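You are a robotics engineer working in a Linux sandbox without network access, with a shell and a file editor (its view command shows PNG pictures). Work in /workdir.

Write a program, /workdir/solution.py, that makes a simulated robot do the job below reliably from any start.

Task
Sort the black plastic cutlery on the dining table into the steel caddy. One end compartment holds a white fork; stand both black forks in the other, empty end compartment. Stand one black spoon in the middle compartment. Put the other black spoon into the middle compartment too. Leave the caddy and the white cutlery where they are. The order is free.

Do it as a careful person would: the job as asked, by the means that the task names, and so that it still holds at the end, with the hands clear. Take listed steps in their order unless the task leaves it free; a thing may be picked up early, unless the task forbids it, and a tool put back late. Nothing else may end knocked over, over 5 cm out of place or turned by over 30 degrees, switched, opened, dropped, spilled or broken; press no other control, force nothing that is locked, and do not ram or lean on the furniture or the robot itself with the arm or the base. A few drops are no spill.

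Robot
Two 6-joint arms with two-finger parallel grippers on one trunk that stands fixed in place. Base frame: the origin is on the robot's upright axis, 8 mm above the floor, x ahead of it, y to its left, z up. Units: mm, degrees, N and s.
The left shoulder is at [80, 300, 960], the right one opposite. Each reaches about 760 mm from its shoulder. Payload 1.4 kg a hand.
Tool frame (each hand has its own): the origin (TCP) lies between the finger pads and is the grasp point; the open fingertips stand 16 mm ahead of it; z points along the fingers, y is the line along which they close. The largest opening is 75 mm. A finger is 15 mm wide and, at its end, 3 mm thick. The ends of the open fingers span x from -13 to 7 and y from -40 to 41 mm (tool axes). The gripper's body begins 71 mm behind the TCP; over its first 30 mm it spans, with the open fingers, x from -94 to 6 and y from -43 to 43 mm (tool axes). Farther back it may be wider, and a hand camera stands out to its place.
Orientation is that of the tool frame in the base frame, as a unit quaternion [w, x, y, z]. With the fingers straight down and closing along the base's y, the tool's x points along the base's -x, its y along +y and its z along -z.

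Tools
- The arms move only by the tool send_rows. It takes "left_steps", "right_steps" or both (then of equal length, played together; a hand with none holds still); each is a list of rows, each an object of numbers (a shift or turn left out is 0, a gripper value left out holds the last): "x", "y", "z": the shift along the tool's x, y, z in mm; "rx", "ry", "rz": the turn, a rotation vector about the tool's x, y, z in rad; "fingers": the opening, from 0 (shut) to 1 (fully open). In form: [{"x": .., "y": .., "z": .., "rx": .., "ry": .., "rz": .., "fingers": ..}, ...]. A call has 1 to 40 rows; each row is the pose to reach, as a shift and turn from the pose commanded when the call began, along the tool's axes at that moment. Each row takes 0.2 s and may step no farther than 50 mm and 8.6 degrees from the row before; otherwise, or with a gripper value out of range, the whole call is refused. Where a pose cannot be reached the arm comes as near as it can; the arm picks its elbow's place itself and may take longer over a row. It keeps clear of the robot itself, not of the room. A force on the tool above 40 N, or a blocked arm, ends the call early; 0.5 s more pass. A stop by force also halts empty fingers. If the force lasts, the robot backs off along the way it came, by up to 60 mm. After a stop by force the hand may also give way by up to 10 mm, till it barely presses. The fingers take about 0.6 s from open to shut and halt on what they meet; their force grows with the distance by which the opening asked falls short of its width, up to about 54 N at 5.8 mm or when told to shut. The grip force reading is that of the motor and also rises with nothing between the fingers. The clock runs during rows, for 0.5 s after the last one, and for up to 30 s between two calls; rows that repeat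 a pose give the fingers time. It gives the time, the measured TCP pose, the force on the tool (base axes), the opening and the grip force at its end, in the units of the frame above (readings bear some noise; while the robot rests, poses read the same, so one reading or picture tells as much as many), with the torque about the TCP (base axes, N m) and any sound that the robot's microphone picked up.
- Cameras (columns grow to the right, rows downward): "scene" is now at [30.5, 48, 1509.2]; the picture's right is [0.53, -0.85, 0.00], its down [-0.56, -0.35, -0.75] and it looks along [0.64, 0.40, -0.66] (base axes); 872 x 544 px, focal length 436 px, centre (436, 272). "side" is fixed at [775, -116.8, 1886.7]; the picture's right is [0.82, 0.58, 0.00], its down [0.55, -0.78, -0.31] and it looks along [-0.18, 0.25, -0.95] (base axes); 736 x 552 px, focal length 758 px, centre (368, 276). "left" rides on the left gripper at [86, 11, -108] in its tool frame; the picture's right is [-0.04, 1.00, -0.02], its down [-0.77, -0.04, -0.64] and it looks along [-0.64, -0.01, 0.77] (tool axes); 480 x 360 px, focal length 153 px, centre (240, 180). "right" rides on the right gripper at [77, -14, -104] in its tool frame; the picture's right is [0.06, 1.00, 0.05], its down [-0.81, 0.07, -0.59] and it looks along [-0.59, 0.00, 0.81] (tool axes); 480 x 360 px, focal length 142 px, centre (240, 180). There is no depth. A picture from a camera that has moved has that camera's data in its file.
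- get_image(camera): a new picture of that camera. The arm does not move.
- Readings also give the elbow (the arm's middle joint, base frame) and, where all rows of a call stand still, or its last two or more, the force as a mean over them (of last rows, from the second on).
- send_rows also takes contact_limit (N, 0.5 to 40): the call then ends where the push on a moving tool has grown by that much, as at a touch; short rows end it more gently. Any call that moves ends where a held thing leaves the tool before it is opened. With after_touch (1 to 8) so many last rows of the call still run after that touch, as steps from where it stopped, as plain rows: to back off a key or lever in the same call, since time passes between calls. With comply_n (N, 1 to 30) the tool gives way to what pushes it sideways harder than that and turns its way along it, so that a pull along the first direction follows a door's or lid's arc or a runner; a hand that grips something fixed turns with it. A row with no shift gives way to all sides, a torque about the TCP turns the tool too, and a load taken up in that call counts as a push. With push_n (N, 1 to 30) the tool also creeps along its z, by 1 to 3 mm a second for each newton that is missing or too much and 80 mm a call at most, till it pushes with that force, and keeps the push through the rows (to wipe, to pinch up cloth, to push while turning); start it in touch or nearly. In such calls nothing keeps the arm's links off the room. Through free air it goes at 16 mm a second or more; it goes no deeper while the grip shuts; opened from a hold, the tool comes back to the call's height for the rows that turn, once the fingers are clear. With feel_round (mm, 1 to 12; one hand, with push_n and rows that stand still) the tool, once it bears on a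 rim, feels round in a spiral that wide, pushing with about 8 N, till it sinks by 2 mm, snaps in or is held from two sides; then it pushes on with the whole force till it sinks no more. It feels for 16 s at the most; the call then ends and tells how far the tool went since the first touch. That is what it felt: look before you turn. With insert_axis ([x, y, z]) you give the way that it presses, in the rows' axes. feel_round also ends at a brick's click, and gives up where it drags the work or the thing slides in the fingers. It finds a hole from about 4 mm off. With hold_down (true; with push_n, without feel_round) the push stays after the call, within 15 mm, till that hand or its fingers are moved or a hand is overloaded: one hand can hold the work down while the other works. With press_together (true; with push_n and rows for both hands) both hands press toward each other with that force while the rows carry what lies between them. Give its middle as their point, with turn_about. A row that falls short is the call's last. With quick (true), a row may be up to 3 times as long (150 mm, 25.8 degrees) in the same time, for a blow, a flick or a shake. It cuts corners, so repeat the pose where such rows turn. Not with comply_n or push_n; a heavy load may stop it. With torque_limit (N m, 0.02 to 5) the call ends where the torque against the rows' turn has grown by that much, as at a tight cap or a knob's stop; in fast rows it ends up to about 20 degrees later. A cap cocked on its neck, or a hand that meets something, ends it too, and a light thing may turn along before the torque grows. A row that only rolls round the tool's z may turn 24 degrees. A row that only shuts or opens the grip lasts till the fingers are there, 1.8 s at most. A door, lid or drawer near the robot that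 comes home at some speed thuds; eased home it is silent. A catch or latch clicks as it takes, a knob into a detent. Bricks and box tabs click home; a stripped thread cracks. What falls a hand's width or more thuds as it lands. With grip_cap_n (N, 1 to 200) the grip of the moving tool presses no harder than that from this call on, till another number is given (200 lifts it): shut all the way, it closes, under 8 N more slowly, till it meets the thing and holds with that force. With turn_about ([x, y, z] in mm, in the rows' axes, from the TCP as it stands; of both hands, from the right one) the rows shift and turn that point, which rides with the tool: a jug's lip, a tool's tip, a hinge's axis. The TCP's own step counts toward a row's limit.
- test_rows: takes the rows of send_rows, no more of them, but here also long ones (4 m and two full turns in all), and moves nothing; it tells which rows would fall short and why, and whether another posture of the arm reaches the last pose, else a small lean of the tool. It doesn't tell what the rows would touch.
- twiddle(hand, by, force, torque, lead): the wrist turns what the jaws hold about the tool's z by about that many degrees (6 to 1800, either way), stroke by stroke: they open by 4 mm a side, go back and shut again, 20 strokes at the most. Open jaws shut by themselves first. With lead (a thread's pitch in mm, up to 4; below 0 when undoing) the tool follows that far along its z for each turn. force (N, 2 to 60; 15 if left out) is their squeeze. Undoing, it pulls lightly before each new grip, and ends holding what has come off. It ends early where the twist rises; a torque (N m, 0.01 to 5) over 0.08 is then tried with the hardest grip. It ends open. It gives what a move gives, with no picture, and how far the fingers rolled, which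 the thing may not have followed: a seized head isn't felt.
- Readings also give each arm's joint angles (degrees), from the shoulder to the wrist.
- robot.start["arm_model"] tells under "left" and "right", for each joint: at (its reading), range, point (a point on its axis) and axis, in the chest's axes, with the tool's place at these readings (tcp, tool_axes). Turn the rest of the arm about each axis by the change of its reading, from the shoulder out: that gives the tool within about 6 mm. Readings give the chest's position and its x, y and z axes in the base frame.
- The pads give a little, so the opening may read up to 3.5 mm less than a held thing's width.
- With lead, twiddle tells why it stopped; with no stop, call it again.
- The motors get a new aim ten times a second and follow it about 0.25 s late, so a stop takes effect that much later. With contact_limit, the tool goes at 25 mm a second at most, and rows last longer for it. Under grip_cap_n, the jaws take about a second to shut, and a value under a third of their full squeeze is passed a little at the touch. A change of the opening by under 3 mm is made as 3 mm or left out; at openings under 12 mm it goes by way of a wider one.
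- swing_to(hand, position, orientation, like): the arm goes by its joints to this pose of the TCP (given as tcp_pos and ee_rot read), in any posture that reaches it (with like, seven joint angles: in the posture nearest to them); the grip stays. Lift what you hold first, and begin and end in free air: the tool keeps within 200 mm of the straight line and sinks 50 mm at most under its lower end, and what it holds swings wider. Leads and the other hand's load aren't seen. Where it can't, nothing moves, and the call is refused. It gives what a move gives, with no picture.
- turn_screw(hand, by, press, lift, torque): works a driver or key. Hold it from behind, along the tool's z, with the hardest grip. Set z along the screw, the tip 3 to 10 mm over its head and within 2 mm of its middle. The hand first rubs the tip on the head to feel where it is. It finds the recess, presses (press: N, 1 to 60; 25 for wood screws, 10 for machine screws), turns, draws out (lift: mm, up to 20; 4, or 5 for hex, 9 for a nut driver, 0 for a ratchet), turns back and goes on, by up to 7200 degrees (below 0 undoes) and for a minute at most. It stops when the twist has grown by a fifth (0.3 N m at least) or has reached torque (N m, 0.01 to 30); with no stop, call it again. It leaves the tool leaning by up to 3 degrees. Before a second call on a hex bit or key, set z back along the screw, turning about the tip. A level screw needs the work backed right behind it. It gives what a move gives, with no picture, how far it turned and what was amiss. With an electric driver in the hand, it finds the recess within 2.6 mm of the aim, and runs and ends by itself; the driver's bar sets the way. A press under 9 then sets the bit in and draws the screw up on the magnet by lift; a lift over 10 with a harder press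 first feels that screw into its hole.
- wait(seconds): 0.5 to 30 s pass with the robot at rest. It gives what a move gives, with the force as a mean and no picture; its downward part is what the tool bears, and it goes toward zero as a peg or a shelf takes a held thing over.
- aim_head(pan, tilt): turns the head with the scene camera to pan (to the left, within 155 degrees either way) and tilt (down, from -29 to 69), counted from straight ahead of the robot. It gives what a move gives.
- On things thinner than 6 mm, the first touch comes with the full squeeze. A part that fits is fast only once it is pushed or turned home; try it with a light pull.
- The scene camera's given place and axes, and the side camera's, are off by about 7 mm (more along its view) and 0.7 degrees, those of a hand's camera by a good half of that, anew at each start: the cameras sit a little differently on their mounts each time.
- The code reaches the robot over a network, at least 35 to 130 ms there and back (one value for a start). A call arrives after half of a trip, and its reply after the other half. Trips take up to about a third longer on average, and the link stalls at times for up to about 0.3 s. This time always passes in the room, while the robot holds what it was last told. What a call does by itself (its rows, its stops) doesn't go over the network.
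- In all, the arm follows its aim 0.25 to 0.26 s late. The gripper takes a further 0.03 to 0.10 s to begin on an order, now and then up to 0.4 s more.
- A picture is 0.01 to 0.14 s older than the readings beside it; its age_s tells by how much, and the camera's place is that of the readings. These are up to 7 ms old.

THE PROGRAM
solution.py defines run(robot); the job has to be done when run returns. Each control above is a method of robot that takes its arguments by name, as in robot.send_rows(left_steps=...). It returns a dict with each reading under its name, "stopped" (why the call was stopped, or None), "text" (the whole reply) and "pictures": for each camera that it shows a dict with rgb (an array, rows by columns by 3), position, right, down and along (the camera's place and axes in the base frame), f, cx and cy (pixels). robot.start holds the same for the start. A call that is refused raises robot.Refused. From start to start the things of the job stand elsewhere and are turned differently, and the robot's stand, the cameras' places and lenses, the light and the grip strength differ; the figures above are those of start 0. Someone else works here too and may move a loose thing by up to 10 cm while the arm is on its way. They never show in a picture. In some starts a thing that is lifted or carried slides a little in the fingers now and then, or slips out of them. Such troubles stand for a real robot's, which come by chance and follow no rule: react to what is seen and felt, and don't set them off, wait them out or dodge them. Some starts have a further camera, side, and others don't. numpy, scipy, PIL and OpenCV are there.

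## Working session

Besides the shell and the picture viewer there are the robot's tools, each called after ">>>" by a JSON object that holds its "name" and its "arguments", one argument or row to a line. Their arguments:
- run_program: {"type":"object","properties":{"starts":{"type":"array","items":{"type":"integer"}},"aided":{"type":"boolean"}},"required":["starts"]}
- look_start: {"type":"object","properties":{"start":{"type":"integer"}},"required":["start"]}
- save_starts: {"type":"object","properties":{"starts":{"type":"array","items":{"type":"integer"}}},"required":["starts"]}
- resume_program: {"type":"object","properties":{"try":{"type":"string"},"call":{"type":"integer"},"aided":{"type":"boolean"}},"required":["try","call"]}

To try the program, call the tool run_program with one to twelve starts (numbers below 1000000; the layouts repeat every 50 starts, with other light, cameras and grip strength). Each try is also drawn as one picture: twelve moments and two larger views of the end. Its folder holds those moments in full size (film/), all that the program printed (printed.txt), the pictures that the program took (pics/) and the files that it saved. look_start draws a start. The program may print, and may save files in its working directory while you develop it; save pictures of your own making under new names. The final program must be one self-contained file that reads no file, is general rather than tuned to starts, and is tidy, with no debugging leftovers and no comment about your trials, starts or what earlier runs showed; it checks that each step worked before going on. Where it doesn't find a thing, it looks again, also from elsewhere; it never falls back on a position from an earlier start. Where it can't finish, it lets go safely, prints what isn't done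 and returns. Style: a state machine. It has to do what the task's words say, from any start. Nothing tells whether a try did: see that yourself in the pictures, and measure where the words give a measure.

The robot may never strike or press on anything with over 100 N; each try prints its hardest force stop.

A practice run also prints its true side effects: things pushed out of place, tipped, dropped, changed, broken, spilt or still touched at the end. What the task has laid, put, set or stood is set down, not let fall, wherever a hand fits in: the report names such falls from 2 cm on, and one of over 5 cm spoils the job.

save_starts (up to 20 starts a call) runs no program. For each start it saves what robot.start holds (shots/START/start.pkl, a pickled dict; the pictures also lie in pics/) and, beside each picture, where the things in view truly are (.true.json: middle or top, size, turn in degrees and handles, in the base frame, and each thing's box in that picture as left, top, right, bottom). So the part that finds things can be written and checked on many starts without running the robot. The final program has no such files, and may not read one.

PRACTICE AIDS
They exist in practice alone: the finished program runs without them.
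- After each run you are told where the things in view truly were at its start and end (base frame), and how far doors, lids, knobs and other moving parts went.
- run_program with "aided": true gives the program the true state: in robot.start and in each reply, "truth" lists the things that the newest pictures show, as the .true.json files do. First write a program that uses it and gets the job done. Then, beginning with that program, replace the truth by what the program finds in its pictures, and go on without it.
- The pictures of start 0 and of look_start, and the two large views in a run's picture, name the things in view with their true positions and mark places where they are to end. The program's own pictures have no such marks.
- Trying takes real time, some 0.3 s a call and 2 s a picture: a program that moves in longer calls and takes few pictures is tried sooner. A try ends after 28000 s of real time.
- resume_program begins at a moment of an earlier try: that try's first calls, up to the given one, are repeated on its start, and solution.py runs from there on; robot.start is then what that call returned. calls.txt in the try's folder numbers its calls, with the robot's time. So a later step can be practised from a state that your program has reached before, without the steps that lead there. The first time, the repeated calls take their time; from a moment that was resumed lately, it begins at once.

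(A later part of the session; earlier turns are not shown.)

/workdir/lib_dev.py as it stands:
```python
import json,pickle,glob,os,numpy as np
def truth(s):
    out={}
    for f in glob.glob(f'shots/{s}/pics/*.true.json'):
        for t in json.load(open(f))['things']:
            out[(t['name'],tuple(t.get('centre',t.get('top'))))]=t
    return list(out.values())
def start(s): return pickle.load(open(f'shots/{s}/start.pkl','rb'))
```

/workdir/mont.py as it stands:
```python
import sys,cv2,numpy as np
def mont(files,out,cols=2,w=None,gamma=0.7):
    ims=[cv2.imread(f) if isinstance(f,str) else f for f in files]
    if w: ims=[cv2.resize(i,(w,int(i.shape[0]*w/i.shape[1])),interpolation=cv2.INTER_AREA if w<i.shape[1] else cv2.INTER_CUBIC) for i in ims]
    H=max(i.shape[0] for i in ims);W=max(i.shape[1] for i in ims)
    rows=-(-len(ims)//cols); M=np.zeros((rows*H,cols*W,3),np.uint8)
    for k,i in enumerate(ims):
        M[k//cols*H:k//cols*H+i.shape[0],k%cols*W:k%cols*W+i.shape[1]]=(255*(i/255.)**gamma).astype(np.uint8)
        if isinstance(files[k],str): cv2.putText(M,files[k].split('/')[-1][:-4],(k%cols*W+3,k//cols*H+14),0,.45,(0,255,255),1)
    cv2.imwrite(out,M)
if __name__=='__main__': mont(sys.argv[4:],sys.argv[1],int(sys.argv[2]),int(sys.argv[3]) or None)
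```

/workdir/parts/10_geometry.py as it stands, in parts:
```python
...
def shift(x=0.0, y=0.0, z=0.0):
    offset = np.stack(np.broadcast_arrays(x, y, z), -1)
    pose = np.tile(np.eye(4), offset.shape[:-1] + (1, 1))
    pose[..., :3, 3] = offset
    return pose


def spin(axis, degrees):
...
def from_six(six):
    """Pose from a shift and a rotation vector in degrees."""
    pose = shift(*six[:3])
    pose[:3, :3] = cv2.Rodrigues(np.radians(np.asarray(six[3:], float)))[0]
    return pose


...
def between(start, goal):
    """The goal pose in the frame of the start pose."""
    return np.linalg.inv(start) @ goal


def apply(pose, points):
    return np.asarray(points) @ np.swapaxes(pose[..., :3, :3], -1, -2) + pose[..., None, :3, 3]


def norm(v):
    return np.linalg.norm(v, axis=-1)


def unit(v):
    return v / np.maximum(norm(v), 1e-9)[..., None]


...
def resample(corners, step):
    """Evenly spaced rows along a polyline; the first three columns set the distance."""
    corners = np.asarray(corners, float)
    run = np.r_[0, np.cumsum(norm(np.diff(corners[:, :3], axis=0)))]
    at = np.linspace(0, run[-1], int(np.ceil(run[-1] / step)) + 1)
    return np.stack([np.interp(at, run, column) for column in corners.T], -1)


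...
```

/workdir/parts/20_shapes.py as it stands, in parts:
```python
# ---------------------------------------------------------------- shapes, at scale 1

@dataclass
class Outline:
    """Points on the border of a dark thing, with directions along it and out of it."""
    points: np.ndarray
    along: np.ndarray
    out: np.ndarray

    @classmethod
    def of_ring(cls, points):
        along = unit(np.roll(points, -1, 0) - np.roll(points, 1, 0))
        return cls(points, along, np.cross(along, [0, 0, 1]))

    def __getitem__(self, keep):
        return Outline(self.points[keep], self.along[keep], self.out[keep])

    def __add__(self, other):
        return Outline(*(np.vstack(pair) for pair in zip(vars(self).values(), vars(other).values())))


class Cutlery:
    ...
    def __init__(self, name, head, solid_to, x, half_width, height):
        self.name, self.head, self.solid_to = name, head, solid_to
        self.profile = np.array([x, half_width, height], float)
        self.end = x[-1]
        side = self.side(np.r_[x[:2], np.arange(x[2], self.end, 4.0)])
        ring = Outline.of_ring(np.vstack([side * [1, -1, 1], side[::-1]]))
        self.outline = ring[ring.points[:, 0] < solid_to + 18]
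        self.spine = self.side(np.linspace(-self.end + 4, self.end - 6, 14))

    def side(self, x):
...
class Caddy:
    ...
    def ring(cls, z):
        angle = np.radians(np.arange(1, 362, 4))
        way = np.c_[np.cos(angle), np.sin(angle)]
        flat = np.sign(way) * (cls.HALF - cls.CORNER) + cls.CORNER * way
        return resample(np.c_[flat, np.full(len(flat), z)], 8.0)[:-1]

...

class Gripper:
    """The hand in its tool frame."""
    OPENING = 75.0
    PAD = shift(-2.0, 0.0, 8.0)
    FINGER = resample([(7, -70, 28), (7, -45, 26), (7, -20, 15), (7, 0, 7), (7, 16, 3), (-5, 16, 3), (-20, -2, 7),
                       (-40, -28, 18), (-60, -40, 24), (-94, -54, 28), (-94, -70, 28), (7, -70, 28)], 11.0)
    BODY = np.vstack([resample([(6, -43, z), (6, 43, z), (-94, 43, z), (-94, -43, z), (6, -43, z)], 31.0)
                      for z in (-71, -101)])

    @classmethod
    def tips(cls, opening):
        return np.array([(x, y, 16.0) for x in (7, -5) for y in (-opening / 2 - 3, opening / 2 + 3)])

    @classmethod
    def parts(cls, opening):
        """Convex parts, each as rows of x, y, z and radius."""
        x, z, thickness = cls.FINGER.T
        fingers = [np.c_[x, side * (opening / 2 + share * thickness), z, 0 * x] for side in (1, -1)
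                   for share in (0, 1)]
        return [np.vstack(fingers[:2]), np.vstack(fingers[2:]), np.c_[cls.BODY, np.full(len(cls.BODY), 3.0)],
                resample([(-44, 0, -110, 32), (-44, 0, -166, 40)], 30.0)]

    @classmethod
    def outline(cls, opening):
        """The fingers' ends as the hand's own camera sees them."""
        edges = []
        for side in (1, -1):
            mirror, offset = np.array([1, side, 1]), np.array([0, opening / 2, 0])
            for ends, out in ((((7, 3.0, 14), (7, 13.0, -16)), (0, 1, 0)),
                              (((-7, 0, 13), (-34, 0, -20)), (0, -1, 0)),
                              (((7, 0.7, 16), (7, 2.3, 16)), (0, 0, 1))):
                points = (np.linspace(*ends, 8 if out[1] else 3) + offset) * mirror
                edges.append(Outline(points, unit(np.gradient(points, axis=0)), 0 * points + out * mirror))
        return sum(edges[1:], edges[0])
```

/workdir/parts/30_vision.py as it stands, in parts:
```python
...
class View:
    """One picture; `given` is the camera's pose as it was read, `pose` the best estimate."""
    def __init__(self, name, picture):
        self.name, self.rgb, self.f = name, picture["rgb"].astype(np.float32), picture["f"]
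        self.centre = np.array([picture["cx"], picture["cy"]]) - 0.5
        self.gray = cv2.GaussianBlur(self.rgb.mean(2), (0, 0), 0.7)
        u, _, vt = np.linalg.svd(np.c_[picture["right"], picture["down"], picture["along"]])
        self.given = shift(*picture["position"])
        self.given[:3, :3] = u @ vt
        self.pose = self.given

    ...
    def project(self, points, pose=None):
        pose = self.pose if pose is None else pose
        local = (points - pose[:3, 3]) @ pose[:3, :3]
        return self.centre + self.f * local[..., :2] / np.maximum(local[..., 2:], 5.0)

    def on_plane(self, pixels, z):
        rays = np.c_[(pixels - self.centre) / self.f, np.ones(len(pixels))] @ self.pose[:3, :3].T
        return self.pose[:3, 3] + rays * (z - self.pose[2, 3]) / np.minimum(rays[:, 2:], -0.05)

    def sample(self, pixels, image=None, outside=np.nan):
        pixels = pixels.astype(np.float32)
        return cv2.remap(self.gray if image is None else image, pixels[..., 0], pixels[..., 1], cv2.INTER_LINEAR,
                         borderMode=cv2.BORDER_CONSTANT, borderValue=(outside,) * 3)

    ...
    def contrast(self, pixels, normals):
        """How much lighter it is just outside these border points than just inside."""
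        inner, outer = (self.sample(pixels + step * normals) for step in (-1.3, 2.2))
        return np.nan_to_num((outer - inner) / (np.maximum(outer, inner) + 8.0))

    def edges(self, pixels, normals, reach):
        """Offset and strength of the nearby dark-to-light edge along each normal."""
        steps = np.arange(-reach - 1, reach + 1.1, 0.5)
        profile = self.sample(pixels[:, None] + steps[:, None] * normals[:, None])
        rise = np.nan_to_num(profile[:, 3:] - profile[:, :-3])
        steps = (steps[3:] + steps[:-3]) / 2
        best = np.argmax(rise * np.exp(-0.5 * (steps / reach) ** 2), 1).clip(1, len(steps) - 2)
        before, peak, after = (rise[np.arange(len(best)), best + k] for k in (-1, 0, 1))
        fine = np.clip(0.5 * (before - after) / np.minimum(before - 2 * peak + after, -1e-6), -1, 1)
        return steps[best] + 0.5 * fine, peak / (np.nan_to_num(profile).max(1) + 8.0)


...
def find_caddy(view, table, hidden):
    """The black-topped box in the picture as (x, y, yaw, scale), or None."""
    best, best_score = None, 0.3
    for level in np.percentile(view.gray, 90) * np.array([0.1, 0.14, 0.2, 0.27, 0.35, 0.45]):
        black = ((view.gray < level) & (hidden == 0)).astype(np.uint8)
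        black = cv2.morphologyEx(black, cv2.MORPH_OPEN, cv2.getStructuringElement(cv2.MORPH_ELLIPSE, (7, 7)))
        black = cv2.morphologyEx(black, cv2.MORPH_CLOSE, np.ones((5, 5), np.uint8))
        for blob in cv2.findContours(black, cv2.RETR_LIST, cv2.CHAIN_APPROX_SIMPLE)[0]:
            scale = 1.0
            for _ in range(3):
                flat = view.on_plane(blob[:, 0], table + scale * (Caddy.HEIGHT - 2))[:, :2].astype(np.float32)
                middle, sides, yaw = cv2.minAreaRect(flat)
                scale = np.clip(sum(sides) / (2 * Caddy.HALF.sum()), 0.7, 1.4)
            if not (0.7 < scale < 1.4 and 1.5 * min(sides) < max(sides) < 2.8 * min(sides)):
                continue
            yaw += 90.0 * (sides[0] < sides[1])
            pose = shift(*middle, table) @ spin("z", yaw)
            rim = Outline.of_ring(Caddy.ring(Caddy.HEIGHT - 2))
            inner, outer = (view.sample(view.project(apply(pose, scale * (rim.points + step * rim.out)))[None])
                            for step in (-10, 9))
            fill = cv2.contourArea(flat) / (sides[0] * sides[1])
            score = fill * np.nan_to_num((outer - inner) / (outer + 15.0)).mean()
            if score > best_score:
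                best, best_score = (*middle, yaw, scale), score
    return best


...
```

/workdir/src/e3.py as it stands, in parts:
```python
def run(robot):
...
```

View /workdir/tmp/a.png

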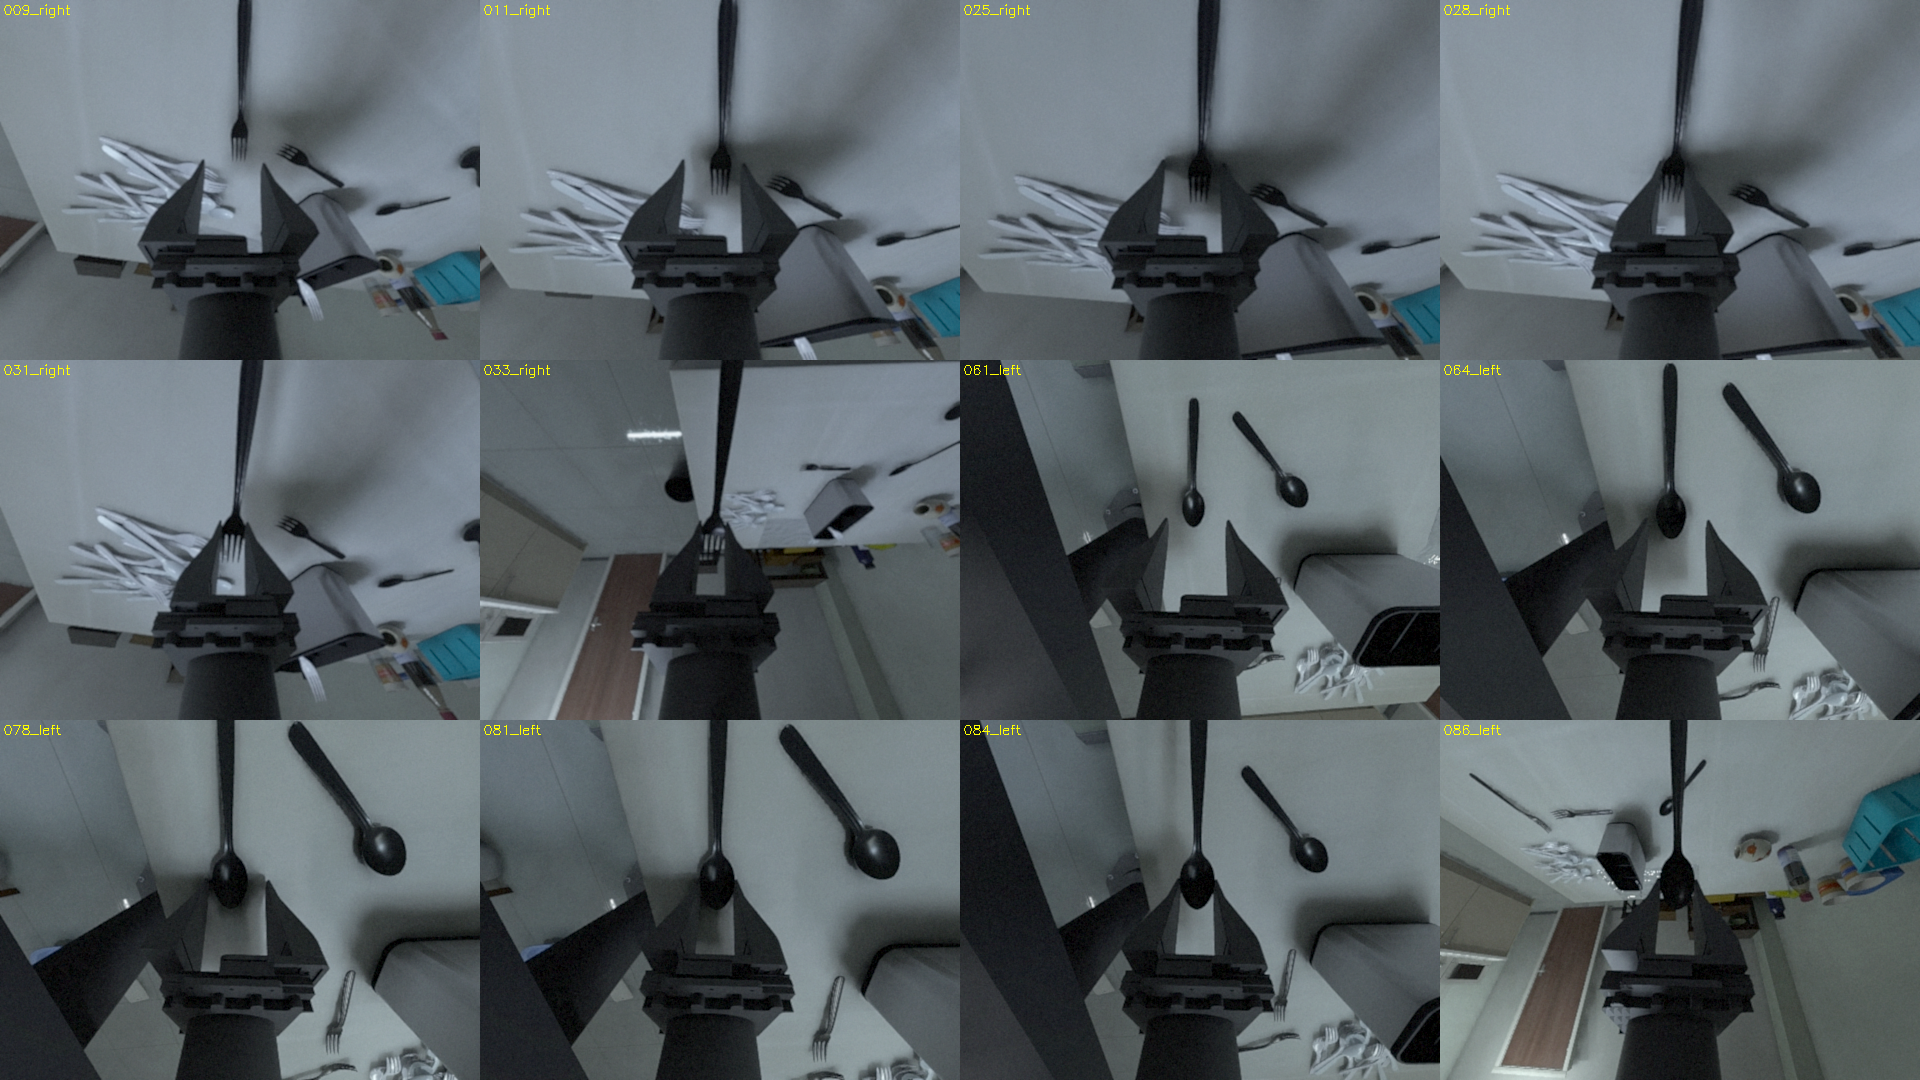

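```bash
cd /workdir && cat > tmp/t_fing.py <<'EOF'
import sys,time; sys.path[:0]=['.']
from lib_dev import *
from mont import mont
exec(''.join(open(f).read() for f in sorted(glob.glob('parts/[123]0*.py'))))
np.set_printoptions(precision=1,suppress=True,linewidth=200)
def tcp(r,h):
    p=shift(*r[h+'_tcp_pos']); p[:3,:3]=Rotation.from_quat(r[h+'_ee_rot'],scalar_first=True).as_matrix(); return p
ims=[]
# mean picture of the fingers, redrawn on the plane x=7 and on the pads' planes
acc={}
for s in range(30):
    d=start(s)
    for h in ('left','right'):
        v=View(h,d['pictures'][h]); v.pose=between(tcp(d,h),v.given)
        if s<4: print(h,v.pose[:3,3],v.pose[:3,2]*100,v.f)
        y,z=np.meshgrid(np.arange(-80,80,.2),np.arange(30,-60,-.2))
        im=v.sample(v.project(np.stack([0*y+7,y,z],-1)))
        im=im/np.percentile(im[:150],60)
        acc.setdefault(h,[]).append(np.clip(im,0,1.2))
        for side in (1,-1):
            x,z=np.meshgrid(np.arange(-60,20,.2),np.arange(30,-60,-.2))
            im=v.sample(v.project(np.stack([x,0*x+side*37.5,z],-1))); im=im/np.percentile(im[:150],70)
            acc.setdefault((h,side),[]).append(np.clip(im,0,1.2))
rows=[]
for h in ('left','right'):
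    im=np.hstack([np.median(acc[k],0) for k in (h,(h,1),(h,-1))]); im=cv2.cvtColor((im*200).astype(np.uint8),cv2.COLOR_GRAY2BGR)
    im[::50]=(0,160,0); im[:,::50]=(0,160,0); rows.append(im)
cv2.imwrite('tmp/a.png',np.vstack(rows))
tilts=[]
EOF
python3 tmp/t_fing.py
```

```text
left [  85.8   10.8 -108.6] [-64.2  -0.6  76.6] 152.6
right [  77.8  -13.5 -103. ] [-59.   -0.4  80.7] 141.9
left [  80.4   10.8 -104.6] [-55.3  -1.2  83.3] 163.1
right [  85.3   -9.5 -102.1] [-59.2   5.3  80.4] 147.2
left [  84.1   14.5 -107.9] [-63.1  -2.4  77.6] 161.5
right [  80.3   -6.6 -104.9] [-65.9  12.8  74.1] 154.1
left [  81.     2.9 -108.5] [-58.4  -9.2  80.6] 152.4
right [  83.8   -7.6 -107.8] [-61.6  -0.6  78.8] 152.5
```

View /workdir/tmp/a.png

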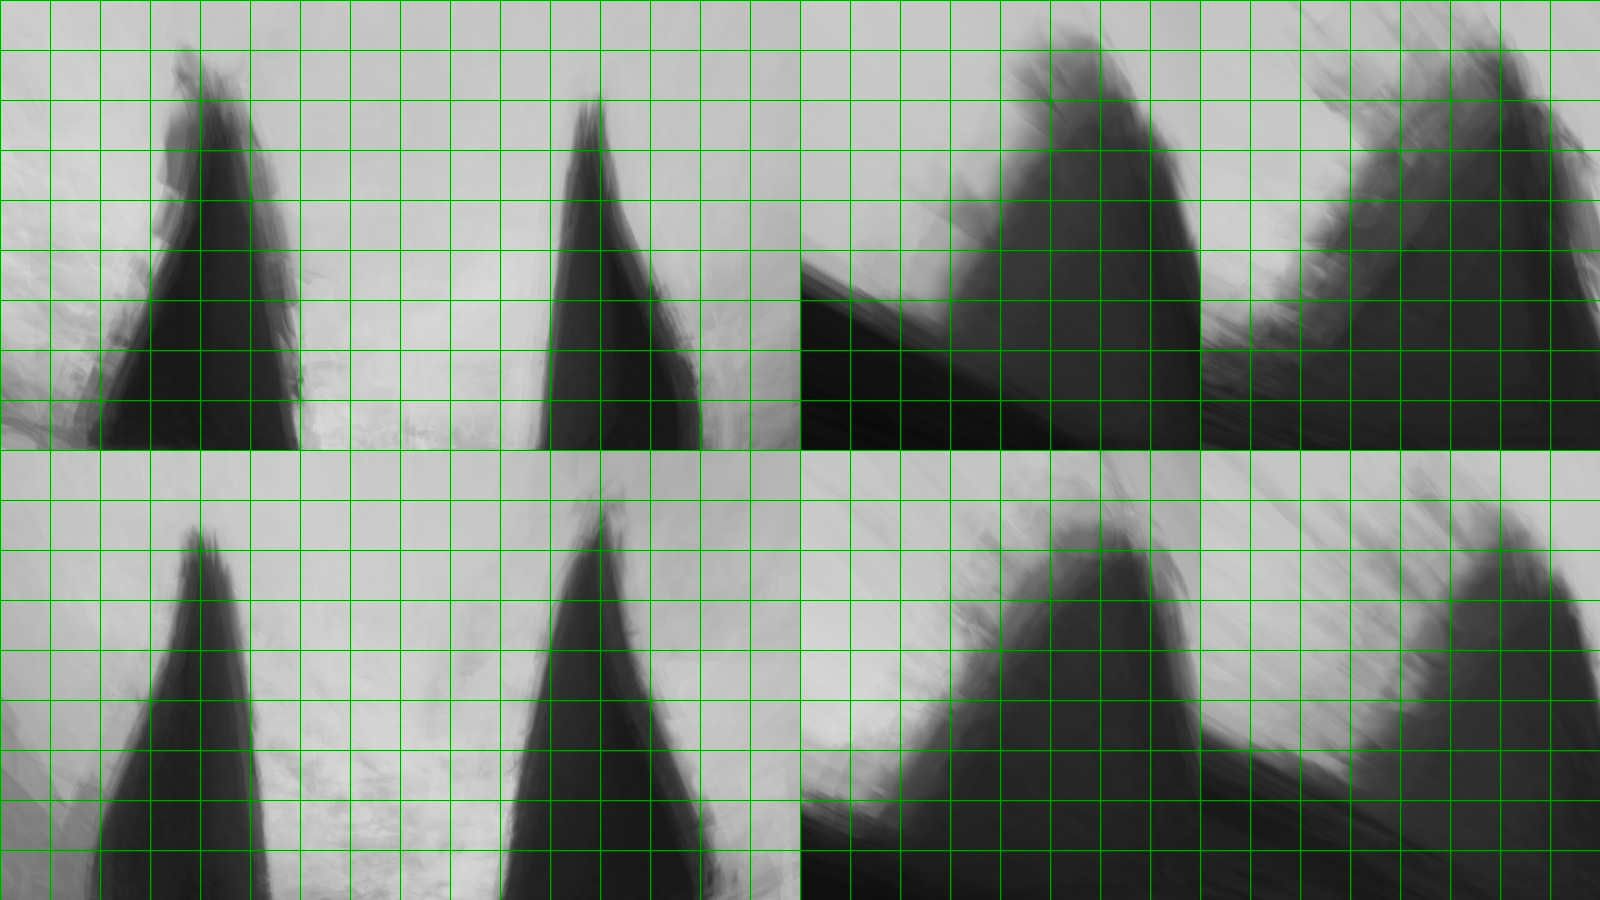

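```bash
cd /workdir && cat > parts/40_belief.py <<'EOF'
# ---------------------------------------------------------------- estimation

class Belief:
    """One Gaussian estimate of everything that is uncertain, kept in named blocks.

    A model is a function without arguments that predicts a measurement from the belief.
    """

    def __init__(self):
        self.mean, self.covariance, self.blocks = np.zeros(0), np.zeros((0, 0)), {}
        self.random = np.random.default_rng(0)

    def __getitem__(self, name):
        return self.mean[self.blocks[name]]

    def reset(self, name, mean, spread):
        if name not in self.blocks:
            self.blocks[name] = len(self.mean) + np.arange(len(spread))
            self.mean, self.covariance = (np.pad(a, (0, len(spread))) for a in (self.mean, self.covariance))
        block = self.blocks[name]
        self.mean[block] = mean
        self.covariance[block] = self.covariance[:, block] = 0.0
        self.loosen(name, spread)

    def loosen(self, name, spread):
        self.covariance[self.blocks[name], self.blocks[name]] += np.square(spread)

    def predict(self, model, mean):
        kept, self.mean = self.mean, mean
        value, self.mean = model(), kept
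        return value

    def slopes(self, model, mean):
        value = self.predict(model, mean)
        return np.stack([(self.predict(model, mean + step) - value) / 1e-4 for step in 1e-4 * np.eye(len(mean))], -1)

    def weigh(self, slopes, error, noise):
        """The mean and covariance after a measurement, and how surprising it is."""
        weight = np.linalg.inv(slopes @ self.covariance @ slopes.T + noise)
        gain = self.covariance @ slopes.T @ weight
        step, rest = gain @ error, np.eye(len(self.mean)) - gain @ slopes
        covariance = rest @ self.covariance @ rest.T + gain @ noise @ gain.T
        return self.mean + step, covariance, step @ slopes.T @ weight @ error

    def measure(self, model, value, spread):
        """Take in one number, unless it contradicts the belief."""
        mean, covariance, surprise = self.weigh(self.slopes(model, self.mean)[None], [value - model()],
                                                np.array([[spread ** 2]]))
        if surprise < 16:
            self.mean, self.covariance = mean, covariance
        return surprise < 16

    def search(self, view, pixels, normals, slopes):
        """The plausible mean that gives an outline the best contrast."""
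        values, vectors = np.linalg.eigh(self.covariance)
        root = vectors * np.sqrt(np.maximum(values, 0))
        ways = root @ np.linalg.svd(slopes.reshape(-1, len(root)) @ root, full_matrices=False)[2][:6].T
        best = np.zeros((1, 6))
        for count, spread in ((8000, 1.4), (3000, 0.4), (2000, 0.15), (1000, 0.05)):
            trials = np.vstack([best, self.random.choice(best, count) + self.random.normal(0, spread, (count, 6))])
            moved = pixels + np.moveaxis(slopes @ ways @ trials.T, -1, 0)
            score = 80 * view.contrast(moved, normals).clip(-0.1, 0.5).mean(1) - 0.5 * np.sum(trials ** 2, 1)
            best = trials[np.argsort(-score)[:25]]
        return self.mean + ways @ best[0]

    def fit(self, view, model, normals):
        """Take in an outline, whose pixels the model gives, if the picture shows it."""
        mean = self.search(view, model(), normals, self.slopes(model, self.mean))
        slopes = np.einsum("ni,nid->nd", normals, self.slopes(model, mean))
        shared = 0.3 ** 2 * normals @ normals.T + 0.4 ** 2  # errors that all edges of a picture have in common
        for reach in (4, 3, 2, 2):
            offsets, strengths = view.edges(self.predict(model, mean), normals, reach)
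            trust = np.clip(strengths / 0.2, 1e-3, 1) ** 2 / (1 + (offsets / (0.4 * reach)) ** 2) ** 2
            mean, covariance, surprise = self.weigh(slopes, offsets + slopes @ (mean - self.mean),
                                                    shared + np.diag(0.8 ** 2 / trust))
        share = np.mean((strengths > 0.1) & (np.abs(offsets) < 1.2))
        found = share > 0.6 and surprise < 30
        self.last = (len(normals), share, surprise, offsets, strengths, self.predict(model, mean))  # DEV
        if found:
            self.mean, self.covariance = mean, covariance
        return found


EOF
python3 - <<'EOF'
import re
p='/workdir/parts/30_vision.py'; s=open(p).read()
s=s.replace('''    def on_plane(self''','''    def normals(self, outline, pose):
        """Directions out of an outline, in the picture."""
        pixels, along, out = (self.project(apply(pose, outline.points + step))
                              for step in (0, outline.along, outline.out))
        normals = unit(along - pixels)[:, ::-1] * [1, -1]
        return normals * np.sign(np.sum(normals * (out - pixels), -1))[:, None]

    def on_plane(self''')
open(p,'w').write(s)
EOF
cat > dev.py <<'EOF'
import sys,time; sys.path[:0]=['.']
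from lib_dev import *
from mont import mont
exec(compile(''.join(open(f).read() for f in sorted(glob.glob('parts/[1-8]*.py'))),'ALL','exec'))
np.set_printoptions(precision=1,suppress=True,linewidth=200)
def tcp(r,h):
    p=shift(*r[h+'_tcp_pos']); p[:3,:3]=Rotation.from_quat(r[h+'_ee_rot'],scalar_first=True).as_matrix(); return p
def facts(s):
    T=truth(s); l=[t for t in T if 'left caddy' in t['name']][0]; sc=l['size'][1]/78; z=l['top'][2]-9.5*sc
    ct=np.array(l['top'][:2])+57.5*sc*spin('z',l['yaw'])[:2,0]
    return z,sc,np.r_[ct,l['yaw']],T
def draw(v,pts,path=None,k=2,im=None,col=(0,255,0)):
    if im is None:
        g=np.clip(v.rgb/np.percentile(v.rgb,98),0,1)**.8
        im=cv2.resize((g[...,::-1]*255).astype(np.uint8),None,fx=k,fy=k,interpolation=cv2.INTER_CUBIC)
    for p in np.reshape(pts,(-1,2)):
        if np.all(np.abs(p)<5000): cv2.circle(im,tuple(int(x) for x in np.round((p+.5)*k-.5)),1,col,-1)
    if path: cv2.imwrite(path,im)
    return im
EOF
cat > tmp/t_fing2.py <<'EOF'
exec(open('dev.py').read())
Z=np.array([14,10,5,0,-5,-10,-15,-20,-25,-30,-35,-40.]); th=np.interp(-Z,[-16,0,10,20,30,40],[3,5.5,8,11.5,16.5,21])
Z2=np.array([12,8,4,0,-5,-10,-15,-20,-25.]); bx=np.interp(-Z2,[-15,-6,4,15,30],[-5,-14,-23,-30,-38])
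def outline(op):
    E=[]
    for side in (1,-1):
        m=np.array([1,side,1])
        for pts,out in ((np.c_[0*Z+7,th,Z],(0,1,0)),(np.c_[bx,0*Z2,Z2],(0,-1,0)),(np.array([[7,1,16],[7,1.5,16],[7,2,16.]]),(0,0,1))):
            p=(pts+[0,op/2,0])*m; E.append(Outline(p,unit(np.gradient(p,axis=0)),0*p+out*m))
    return sum(E[1:],E[0])
V=[]
for s in range(30):
    d=start(s)
    for h in ('left','right'):
        v=View(h,d['pictures'][h]); v.pose=between(tcp(d,h),v.given); V.append((v,75.))
for it in range(3):
    R=[];M=[];ims=[]
    for v,op in V:
        b=Belief(); b.reset('m',0,[2.5,2.5,4,.3,.3,.3]); o=outline(op)
        ok=b.fit(v,lambda:v.project(o.points,v.pose@from_six(b['m'])),v.normals(o,np.eye(4)))
        n,share,sur,off,st,px=b.last
        if share>.8: R.append(np.where(st>.1,off,np.nan)); M.append(b['m'])
        if it==2 and len(ims)<12: ims.append(draw(v,px,k=3)[380:760,480:960]); print(ok,round(share,2),round(sur,1),end='; ')
    r=np.nanmedian(np.reshape(R,(-1,24)),0); print(len(R),r,np.nanstd(R),np.mean(M,0),np.std(M,0))
    th+=r[:12]*.7; bx-=r[12:21]*2
print(th,bx)
cv2.imwrite('tmp/a.png',np.vstack([np.hstack(ims[i:i+4]) for i in (0,4,8)]))
EOF
python3 tmp/t_fing2.py
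```

```text
54 [-0.3 -0.2 -0.1 -0.  -0.4 -0.6 -0.4 -0.1 -0.4 -0.9 -1.  -1.2 -0.2 -0.3 -0.3 -0.5 -0.8 -0.8 -0.8 -0.7 -0.5  0.   0.1  0. ] 0.5184844807542218 [-0.1 -0.8  1.5 -0.1 -0.  -0. ] [2.4 2.1 4.7 0.1 0.1 0.1]
58 [-0.1 -0.1 -0.1 -0.1 -0.2 -0.3 -0.2 -0.1 -0.3 -0.4 -0.4 -0.4 -0.1 -0.2 -0.2 -0.3 -0.4 -0.4 -0.4 -0.4 -0.3 -0.   0.  -0. ] 0.3660584771516615 [-0.  -0.8  1.4 -0.1 -0.  -0. ] [2.4 2.1 4.6 0.1 0.1 0.1]
True 1.0 8.6; True 0.85 0.8; True 0.96 2.2; True 0.96 2.3; True 1.0 1.8; True 0.92 7.7; True 0.98 2.4; True 1.0 12.5; True 0.94 7.6; True 1.0 2.4; True 1.0 3.5; True 0.85 0.6; 58 [-0.1 -0.1 -0.  -0.  -0.1 -0.1 -0.1 -0.1 -0.2 -0.2 -0.2 -0.2 -0.1 -0.1 -0.1 -0.1 -0.2 -0.2 -0.2 -0.2 -0.1 -0.   0.  -0. ] 0.3280390637875115 [-0.  -0.7  1.4 -0.  -0.  -0. ] [2.4 2.1 4.6 0.1 0.1 0.2]
[ 2.9  3.6  4.5  5.4  6.3  7.3  9.2 11.3 13.4 15.5 17.6 19.7] [ -7.3 -10.8 -14.5 -17.6 -20.9 -24.  -27.2 -30.2 -33.4]
```

View /workdir/tmp/a.png

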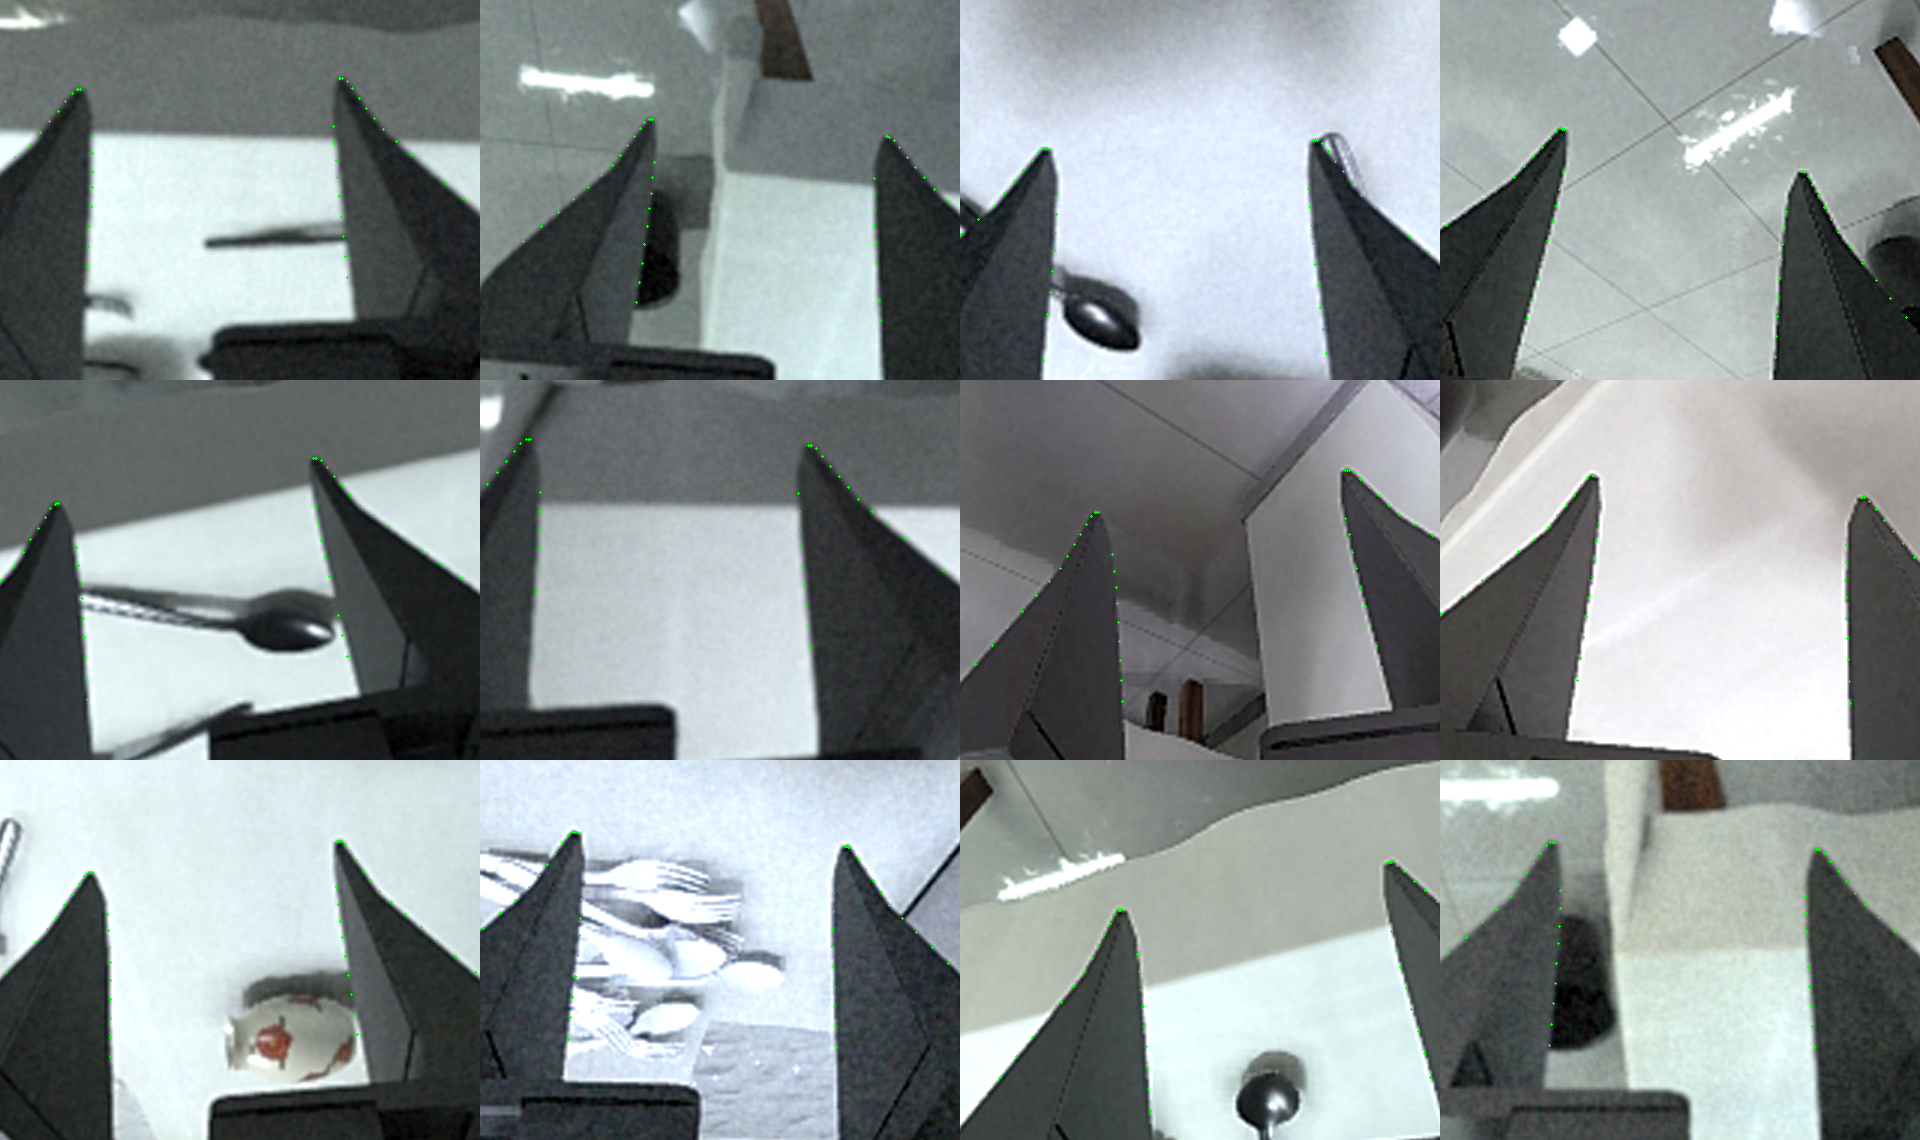

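```bash
cd /workdir && python3 - <<'EOF'
p='parts/30_vision.py'; s=open(p).read()
s=s.replace('''        self.gray = cv2.GaussianBlur(self.rgb.mean(2), (0, 0), 0.7)
''','''        self.gray = cv2.GaussianBlur(self.rgb.mean(2), (0, 0), 0.7)
        self.light = np.log(self.gray + 0.15 * np.percentile(self.gray, 90) + 1.0).astype(np.float32)
''')
s=s.replace('''        inner, outer = (self.sample(pixels + step * normals) for step in (-1.3, 2.2))
        return np.nan_to_num((outer - inner) / (np.maximum(outer, inner) + 8.0))''','''        inner, outer = (self.sample(pixels + step * normals, self.light) for step in (-1.5, 2.0))
        return np.nan_to_num(outer - inner)''')
s=s.replace('''normals[:, None])
        rise''','''normals[:, None], self.light)
        rise''')
s=s.replace("peak / (np.nan_to_num(profile).max(1) + 8.0)","peak")
s=s.replace("def sample(self, pixels, image=None, outside=np.nan):","def sample(self, pixels, image, outside=np.nan):").replace("self.gray if image is None else image, pixels","image, pixels")
s=s.replace('''            inner, outer = (view.sample(view.project(apply(pose, scale * (rim.points + step * rim.out)))[None])
                            for step in (-10, 9))''','''            rings = scale * np.array([rim.points - 10 * rim.out, rim.points + 9 * rim.out])
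            inner, outer = view.sample(view.project(apply(pose, rings)), view.gray)''')
open(p,'w').write(s)
p='parts/40_belief.py'; s=open(p).read()
s=s.replace("80 * view.contrast(moved, normals).clip(-0.1, 0.5)","80 * view.contrast(moved, normals).clip(-0.1, 0.7)")
s=s.replace('''    def predict(self''','''    def fade(self, name, share, spread):
        """Keep only a share of what is known about a block whose mean is zero in the long run."""
        block = self.blocks[name]
        self.mean[block] *= share
        self.covariance[block] *= share
        self.covariance[:, block] *= share
        self.loosen(name, np.sqrt(1 - share ** 2) * np.asarray(spread))

    def predict(self''')
open(p,'w').write(s)
p='parts/20_shapes.py'; s=open(p).read()
i=s.index('class Gripper:')
s=s[:i]+'''class Gripper:
    """The hand in its tool frame."""
    OPENING = 75.0
    PAD = shift(-2.0, 0.0, 8.0)
    FINGER = resample([(7, -70, 26), (7, -45, 22), (7, -10, 7), (7, 16, 3), (-5, 16, 3), (-16, 4, 5),
                       (-36, -25, 14), (-60, -40, 20), (-94, -54, 26), (-94, -70, 26), (7, -70, 26)], 11.0)
    BODY = np.vstack([resample([(6, -43, z, 3), (6, 43, z, 3), (-94, 43, z, 3), (-94, -43, z, 3), (6, -43, z, 3)], 31.0)
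                      for z in (-71, -101)])
    WRIST = resample([(-44, 0, -110, 32), (-44, 0, -166, 40)], 30.0)

    @classmethod
    def tips(cls, opening):
        return np.array([(x, y, 16.0) for x in (7, -5) for y in (-opening / 2 - 3, opening / 2 + 3)])

    @classmethod
    def parts(cls, opening):
        x, z, thickness = cls.FINGER.T
        fingers = [np.vstack([np.c_[x, side * (opening / 2 + share * thickness), z, 0 * x] for share in (0, 1)])
                   for side in (1, -1)]
        return [*fingers, cls.BODY, cls.WRIST]

    @classmethod
    def outline(cls, opening):
        """The fingers' ends as the hand's own camera sees them."""
        edges = []
        for mirror in np.array([(1, 1, 1), (1, -1, 1)]):
            for corners, step, out in (([(7, 2.9, 14), (7, 7.2, -10), (7, 19.6, -40)], 5.0, (0, 1, 0)),
                                       ([(-7.1, 0, 12), (-14.3, 0, 4), (-33, 0, -25)], 6.0, (0, -1, 0)),
                                       ([(7, 1, 16), (7, 2, 16)], 0.5, (0, 0, 1))):
                points = (resample(corners, step) + [0, opening / 2, 0]) * mirror
                edges.append(Outline(points, unit(np.gradient(points, axis=0)), 0 * points + out * mirror))
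        return sum(edges[1:], edges[0])


'''
s=s.replace('''# ---------------------------------------------------------------- shapes, at scale 1
''','''# ---------------------------------------------------------------- shapes, at scale 1
# A "part" is a convex body given by balls, as rows of x, y, z and radius.
''')
s=s.replace('''        self.spine = self.side(np.linspace(-self.end + 4, self.end - 6, 14))
''','''        x, radius, z = self.side(np.linspace(-self.end + 4, self.end - 6, 14)).T
        self.spine = np.c_[x, 0 * x, z, radius]
''')
s=s.replace('''    @classmethod
    def outline(cls, eye):''','''    @classmethod
    def part(cls):
        return np.pad(np.vstack([cls.ring(0.0), cls.ring(cls.HEIGHT)]), ((0, 0), (0, 1)))

    @classmethod
    def outline(cls, eye):''')
open(p,'w').write(s)
p='parts/10_geometry.py'; s=open(p).read()
s=s.replace('''def norm(v):''','''def place(pose, balls):
    """Like apply, for rows of x, y, z and radius."""
    points = apply(pose, balls[..., :3])
    return np.concatenate([points, np.broadcast_to(balls[..., 3:], points.shape[:-1] + (1,))], -1)


def norm(v):''')
open(p,'w').write(s)
EOF
sed -n 1,60p runs/007_start7/dbg.txt | cut -c1-190 | sed -n 7,26p
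```

```text
right t 11.8 cmd [492.6 -99.4 788. ] err [  0.2  -2.8 -10. ] [-0.1  0.7 -0.4] q [25.  72.2 36.8 71.7 -0.3 -5.6] F [6.9, 2.4, -0.4] [0.01, 0.07, -0.05] w 56.0 0.1 None []
right t 12.6 cmd [492.6 -99.4 775. ] err [-1.8 -2.3 -7. ] [-0.   0.9 -0.3] q [25.1 72.3 38.9 69.7 -0.3 -5.6] F [13.7, 5.7, -2.6] [0.01, 0.06, -0.03] w 56.0 0.1 None []
right t 13.4 cmd [492.6 -99.4 772. ] err [-2.7 -2.5 -6.5] [-0.1  0.9 -0.3] q [25.1 72.3 39.4 69.3 -0.3 -5.6] F [5.0, 2.6, -0.5] [-0.03, 0.06, -0.01] w 56.0 0.0 None []
right t 14.1 cmd [492.6 -99.4 769. ] err [-2.4 -2.4 -3.9] [-0.   0.9 -0.3] q [25.1 72.3 39.5 69.1 -0.3 -5.6] F [-0.7, -0.7, -0.6] [0.05, 0.06, -0.05] w 56.0 0.0 None []
right t 14.9 cmd [492.6 -99.4 766. ] err [-0.1 -1.  -1.4] [ 0.2  0.3 -0.3] q [25.2 72.4 39.4 68.5 -0.3 -5.6] F [-1.8, -0.5, 1.0] [0.02, 0.01, -0.03] w 56.0 0.2 None []
right t 15.6 cmd [492.6 -99.4 763. ] err [ 0.3 -0.5  1.1] [ 0.2  0.2 -0.3] q [25.2 72.4 39.5 68.3 -0.3 -5.5] F [-1.1, -1.4, 2.3] [0.02, -0.09, 0.0] w 56.0 0.1 None []
right t 16.4 cmd [492.6 -99.4 760. ] err [ 0.5 -0.3  4.1] [ 0.1  0.1 -0.1] q [25.2 72.3 39.6 68.2 -0.2 -5.5] F [2.4, 0.4, 1.0] [0.05, 0.01, 0.01] w 56.0 0.1 None []
right t 17.1 cmd [492.6 -99.4 757. ] err [ 0.5 -0.2  6.9] [ 0.1  0.1 -0.1] q [25.2 72.4 39.6 68.2 -0.2 -5.5] F [3.0, 1.3, 2.2] [0.0, 0.01, -0.02] w 56.0 0.1 None []
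right t 17.9 cmd [492.6 -99.4 754. ] err [ 0.7 -0.3  9.6] [ 0.2  0.1 -0.1] q [25.2 72.4 39.6 68.1 -0.2 -5.5] F [7.9, 3.4, 3.2] [-0.07, -0.02, 0.01] w 56.0 0.1 None []
right t 18.6 cmd [492.6 -99.4 751. ] err [ 0.4 -0.3 12.4] [ 0.  -0.1 -0.3] q [25.3 72.  40.4 67.5  0.  -5.5] F [6.1, 2.6, 5.0] [-0.11, -0.01, 0.03] w 56.0 0.1 None []
right t 19.4 cmd [492.6 -99.4 748. ] err [ 0.6 -0.4 15.3] [ 0.  -0.1 -0.3] q [25.3 72.  40.4 67.5  0.  -5.5] F [9.4, 3.8, 5.5] [-0.11, -0.12, 0.01] w 56.0 0.1 None []
right t 20.1 cmd [492.6 -99.4 745. ] err [ 0.5 -0.3 18.1] [ 0.  -0.1 -0.1] q [25.4 72.  40.4 67.4  0.1 -5.5] F [9.0, 4.3, 6.0] [-0.13, -0.05, 0.02] w 56.0 0.1 None []
right t 20.9 cmd [492.6 -99.4 751. ] err [ 0.7 -1.2 12.4] [ 0.  -0.1 -0.3] q [25.3 71.9 40.5 67.4  0.1 -5.6] F [-1.2, -0.3, 3.8] [-0.17, -0.07, 0.0] w 56.0 0.1 None []
right t 22.1 cmd [492.6 -99.4 751. ] err [ 1.7 -1.6 12.2] [-0.3 -0.6 -0. ] q [25.3 71.7 41.  66.9  0.6 -5.7] F [-3.4, -2.8, 3.1] [-0.05, 0.03, -0.01] w 23.2 58.7 None []
right t 23.8 cmd [492.6 -99.4 823. ] err [ 1.3 -2.3 -0.7] [-0.2 -0.2 -0. ] q [25.2 70.4 30.1 79.4  0.2 -5.7] F [-11.8, -5.4, 0.0] [0.01, -0.06, 0.0] w 23.2 59.1 None []
right t 26.4 cmd [ 351.5 -300.  1084.9] err [-0.4  1.   1.6] [-0.4  0.5  0.4] q [ 0.4  0.6 78.9 81.1  0.4  0. ] F [5.2, -0.4, 5.2] [0.0, 0.07, 0.05] w 23.2 58.7 None []
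right t 31.1 cmd [ 355.7    7.8 1323. ] err [ 1.9 -3.4 -0.8] [-0.1  0.1 -0.5] q [ 24.4  14.5  45.9  39.7 -65.1  10. ] F [-5.6, -2.4, -7.8] [0.04, -0.02, -0.13] w 23.2 59.0 None []
right t 32.4 cmd [ 342.4    8.3 1330.4] err [ 2.3 -2.1 -1.3] [-0.  -0.1 -0.3] q [ 24.6  14.6  45.9  39.3 -65.1  29.9] F [-0.7, -0.6, -0.2] [0.01, -0.05, -0.02] w 23.2 59.0 None []
right t 34.4 cmd [ 378.4    7.8 1321.4] err [ 1.4 -0.5 -0.1] [ 0.1  0.6 -0.3] q [ 24.8  15.   45.1  39.7 -65.  -19.3] F [-4.1, -1.7, -5.2] [0.05, -0.01, 0.03] w 23.2 58.7 None []
right t 38.2 cmd [ 328.5   11.8 1378.9] err [ 2.1 -1.3 -0.6] [-0.1 -0.  -0.3] q [ 24.7  15.1  44.9  40.1 -65.   99.9] F [-2.5, -0.2, -2.3] [0.02, -0.06, -0.01] w 23.2 58.5 None []
```

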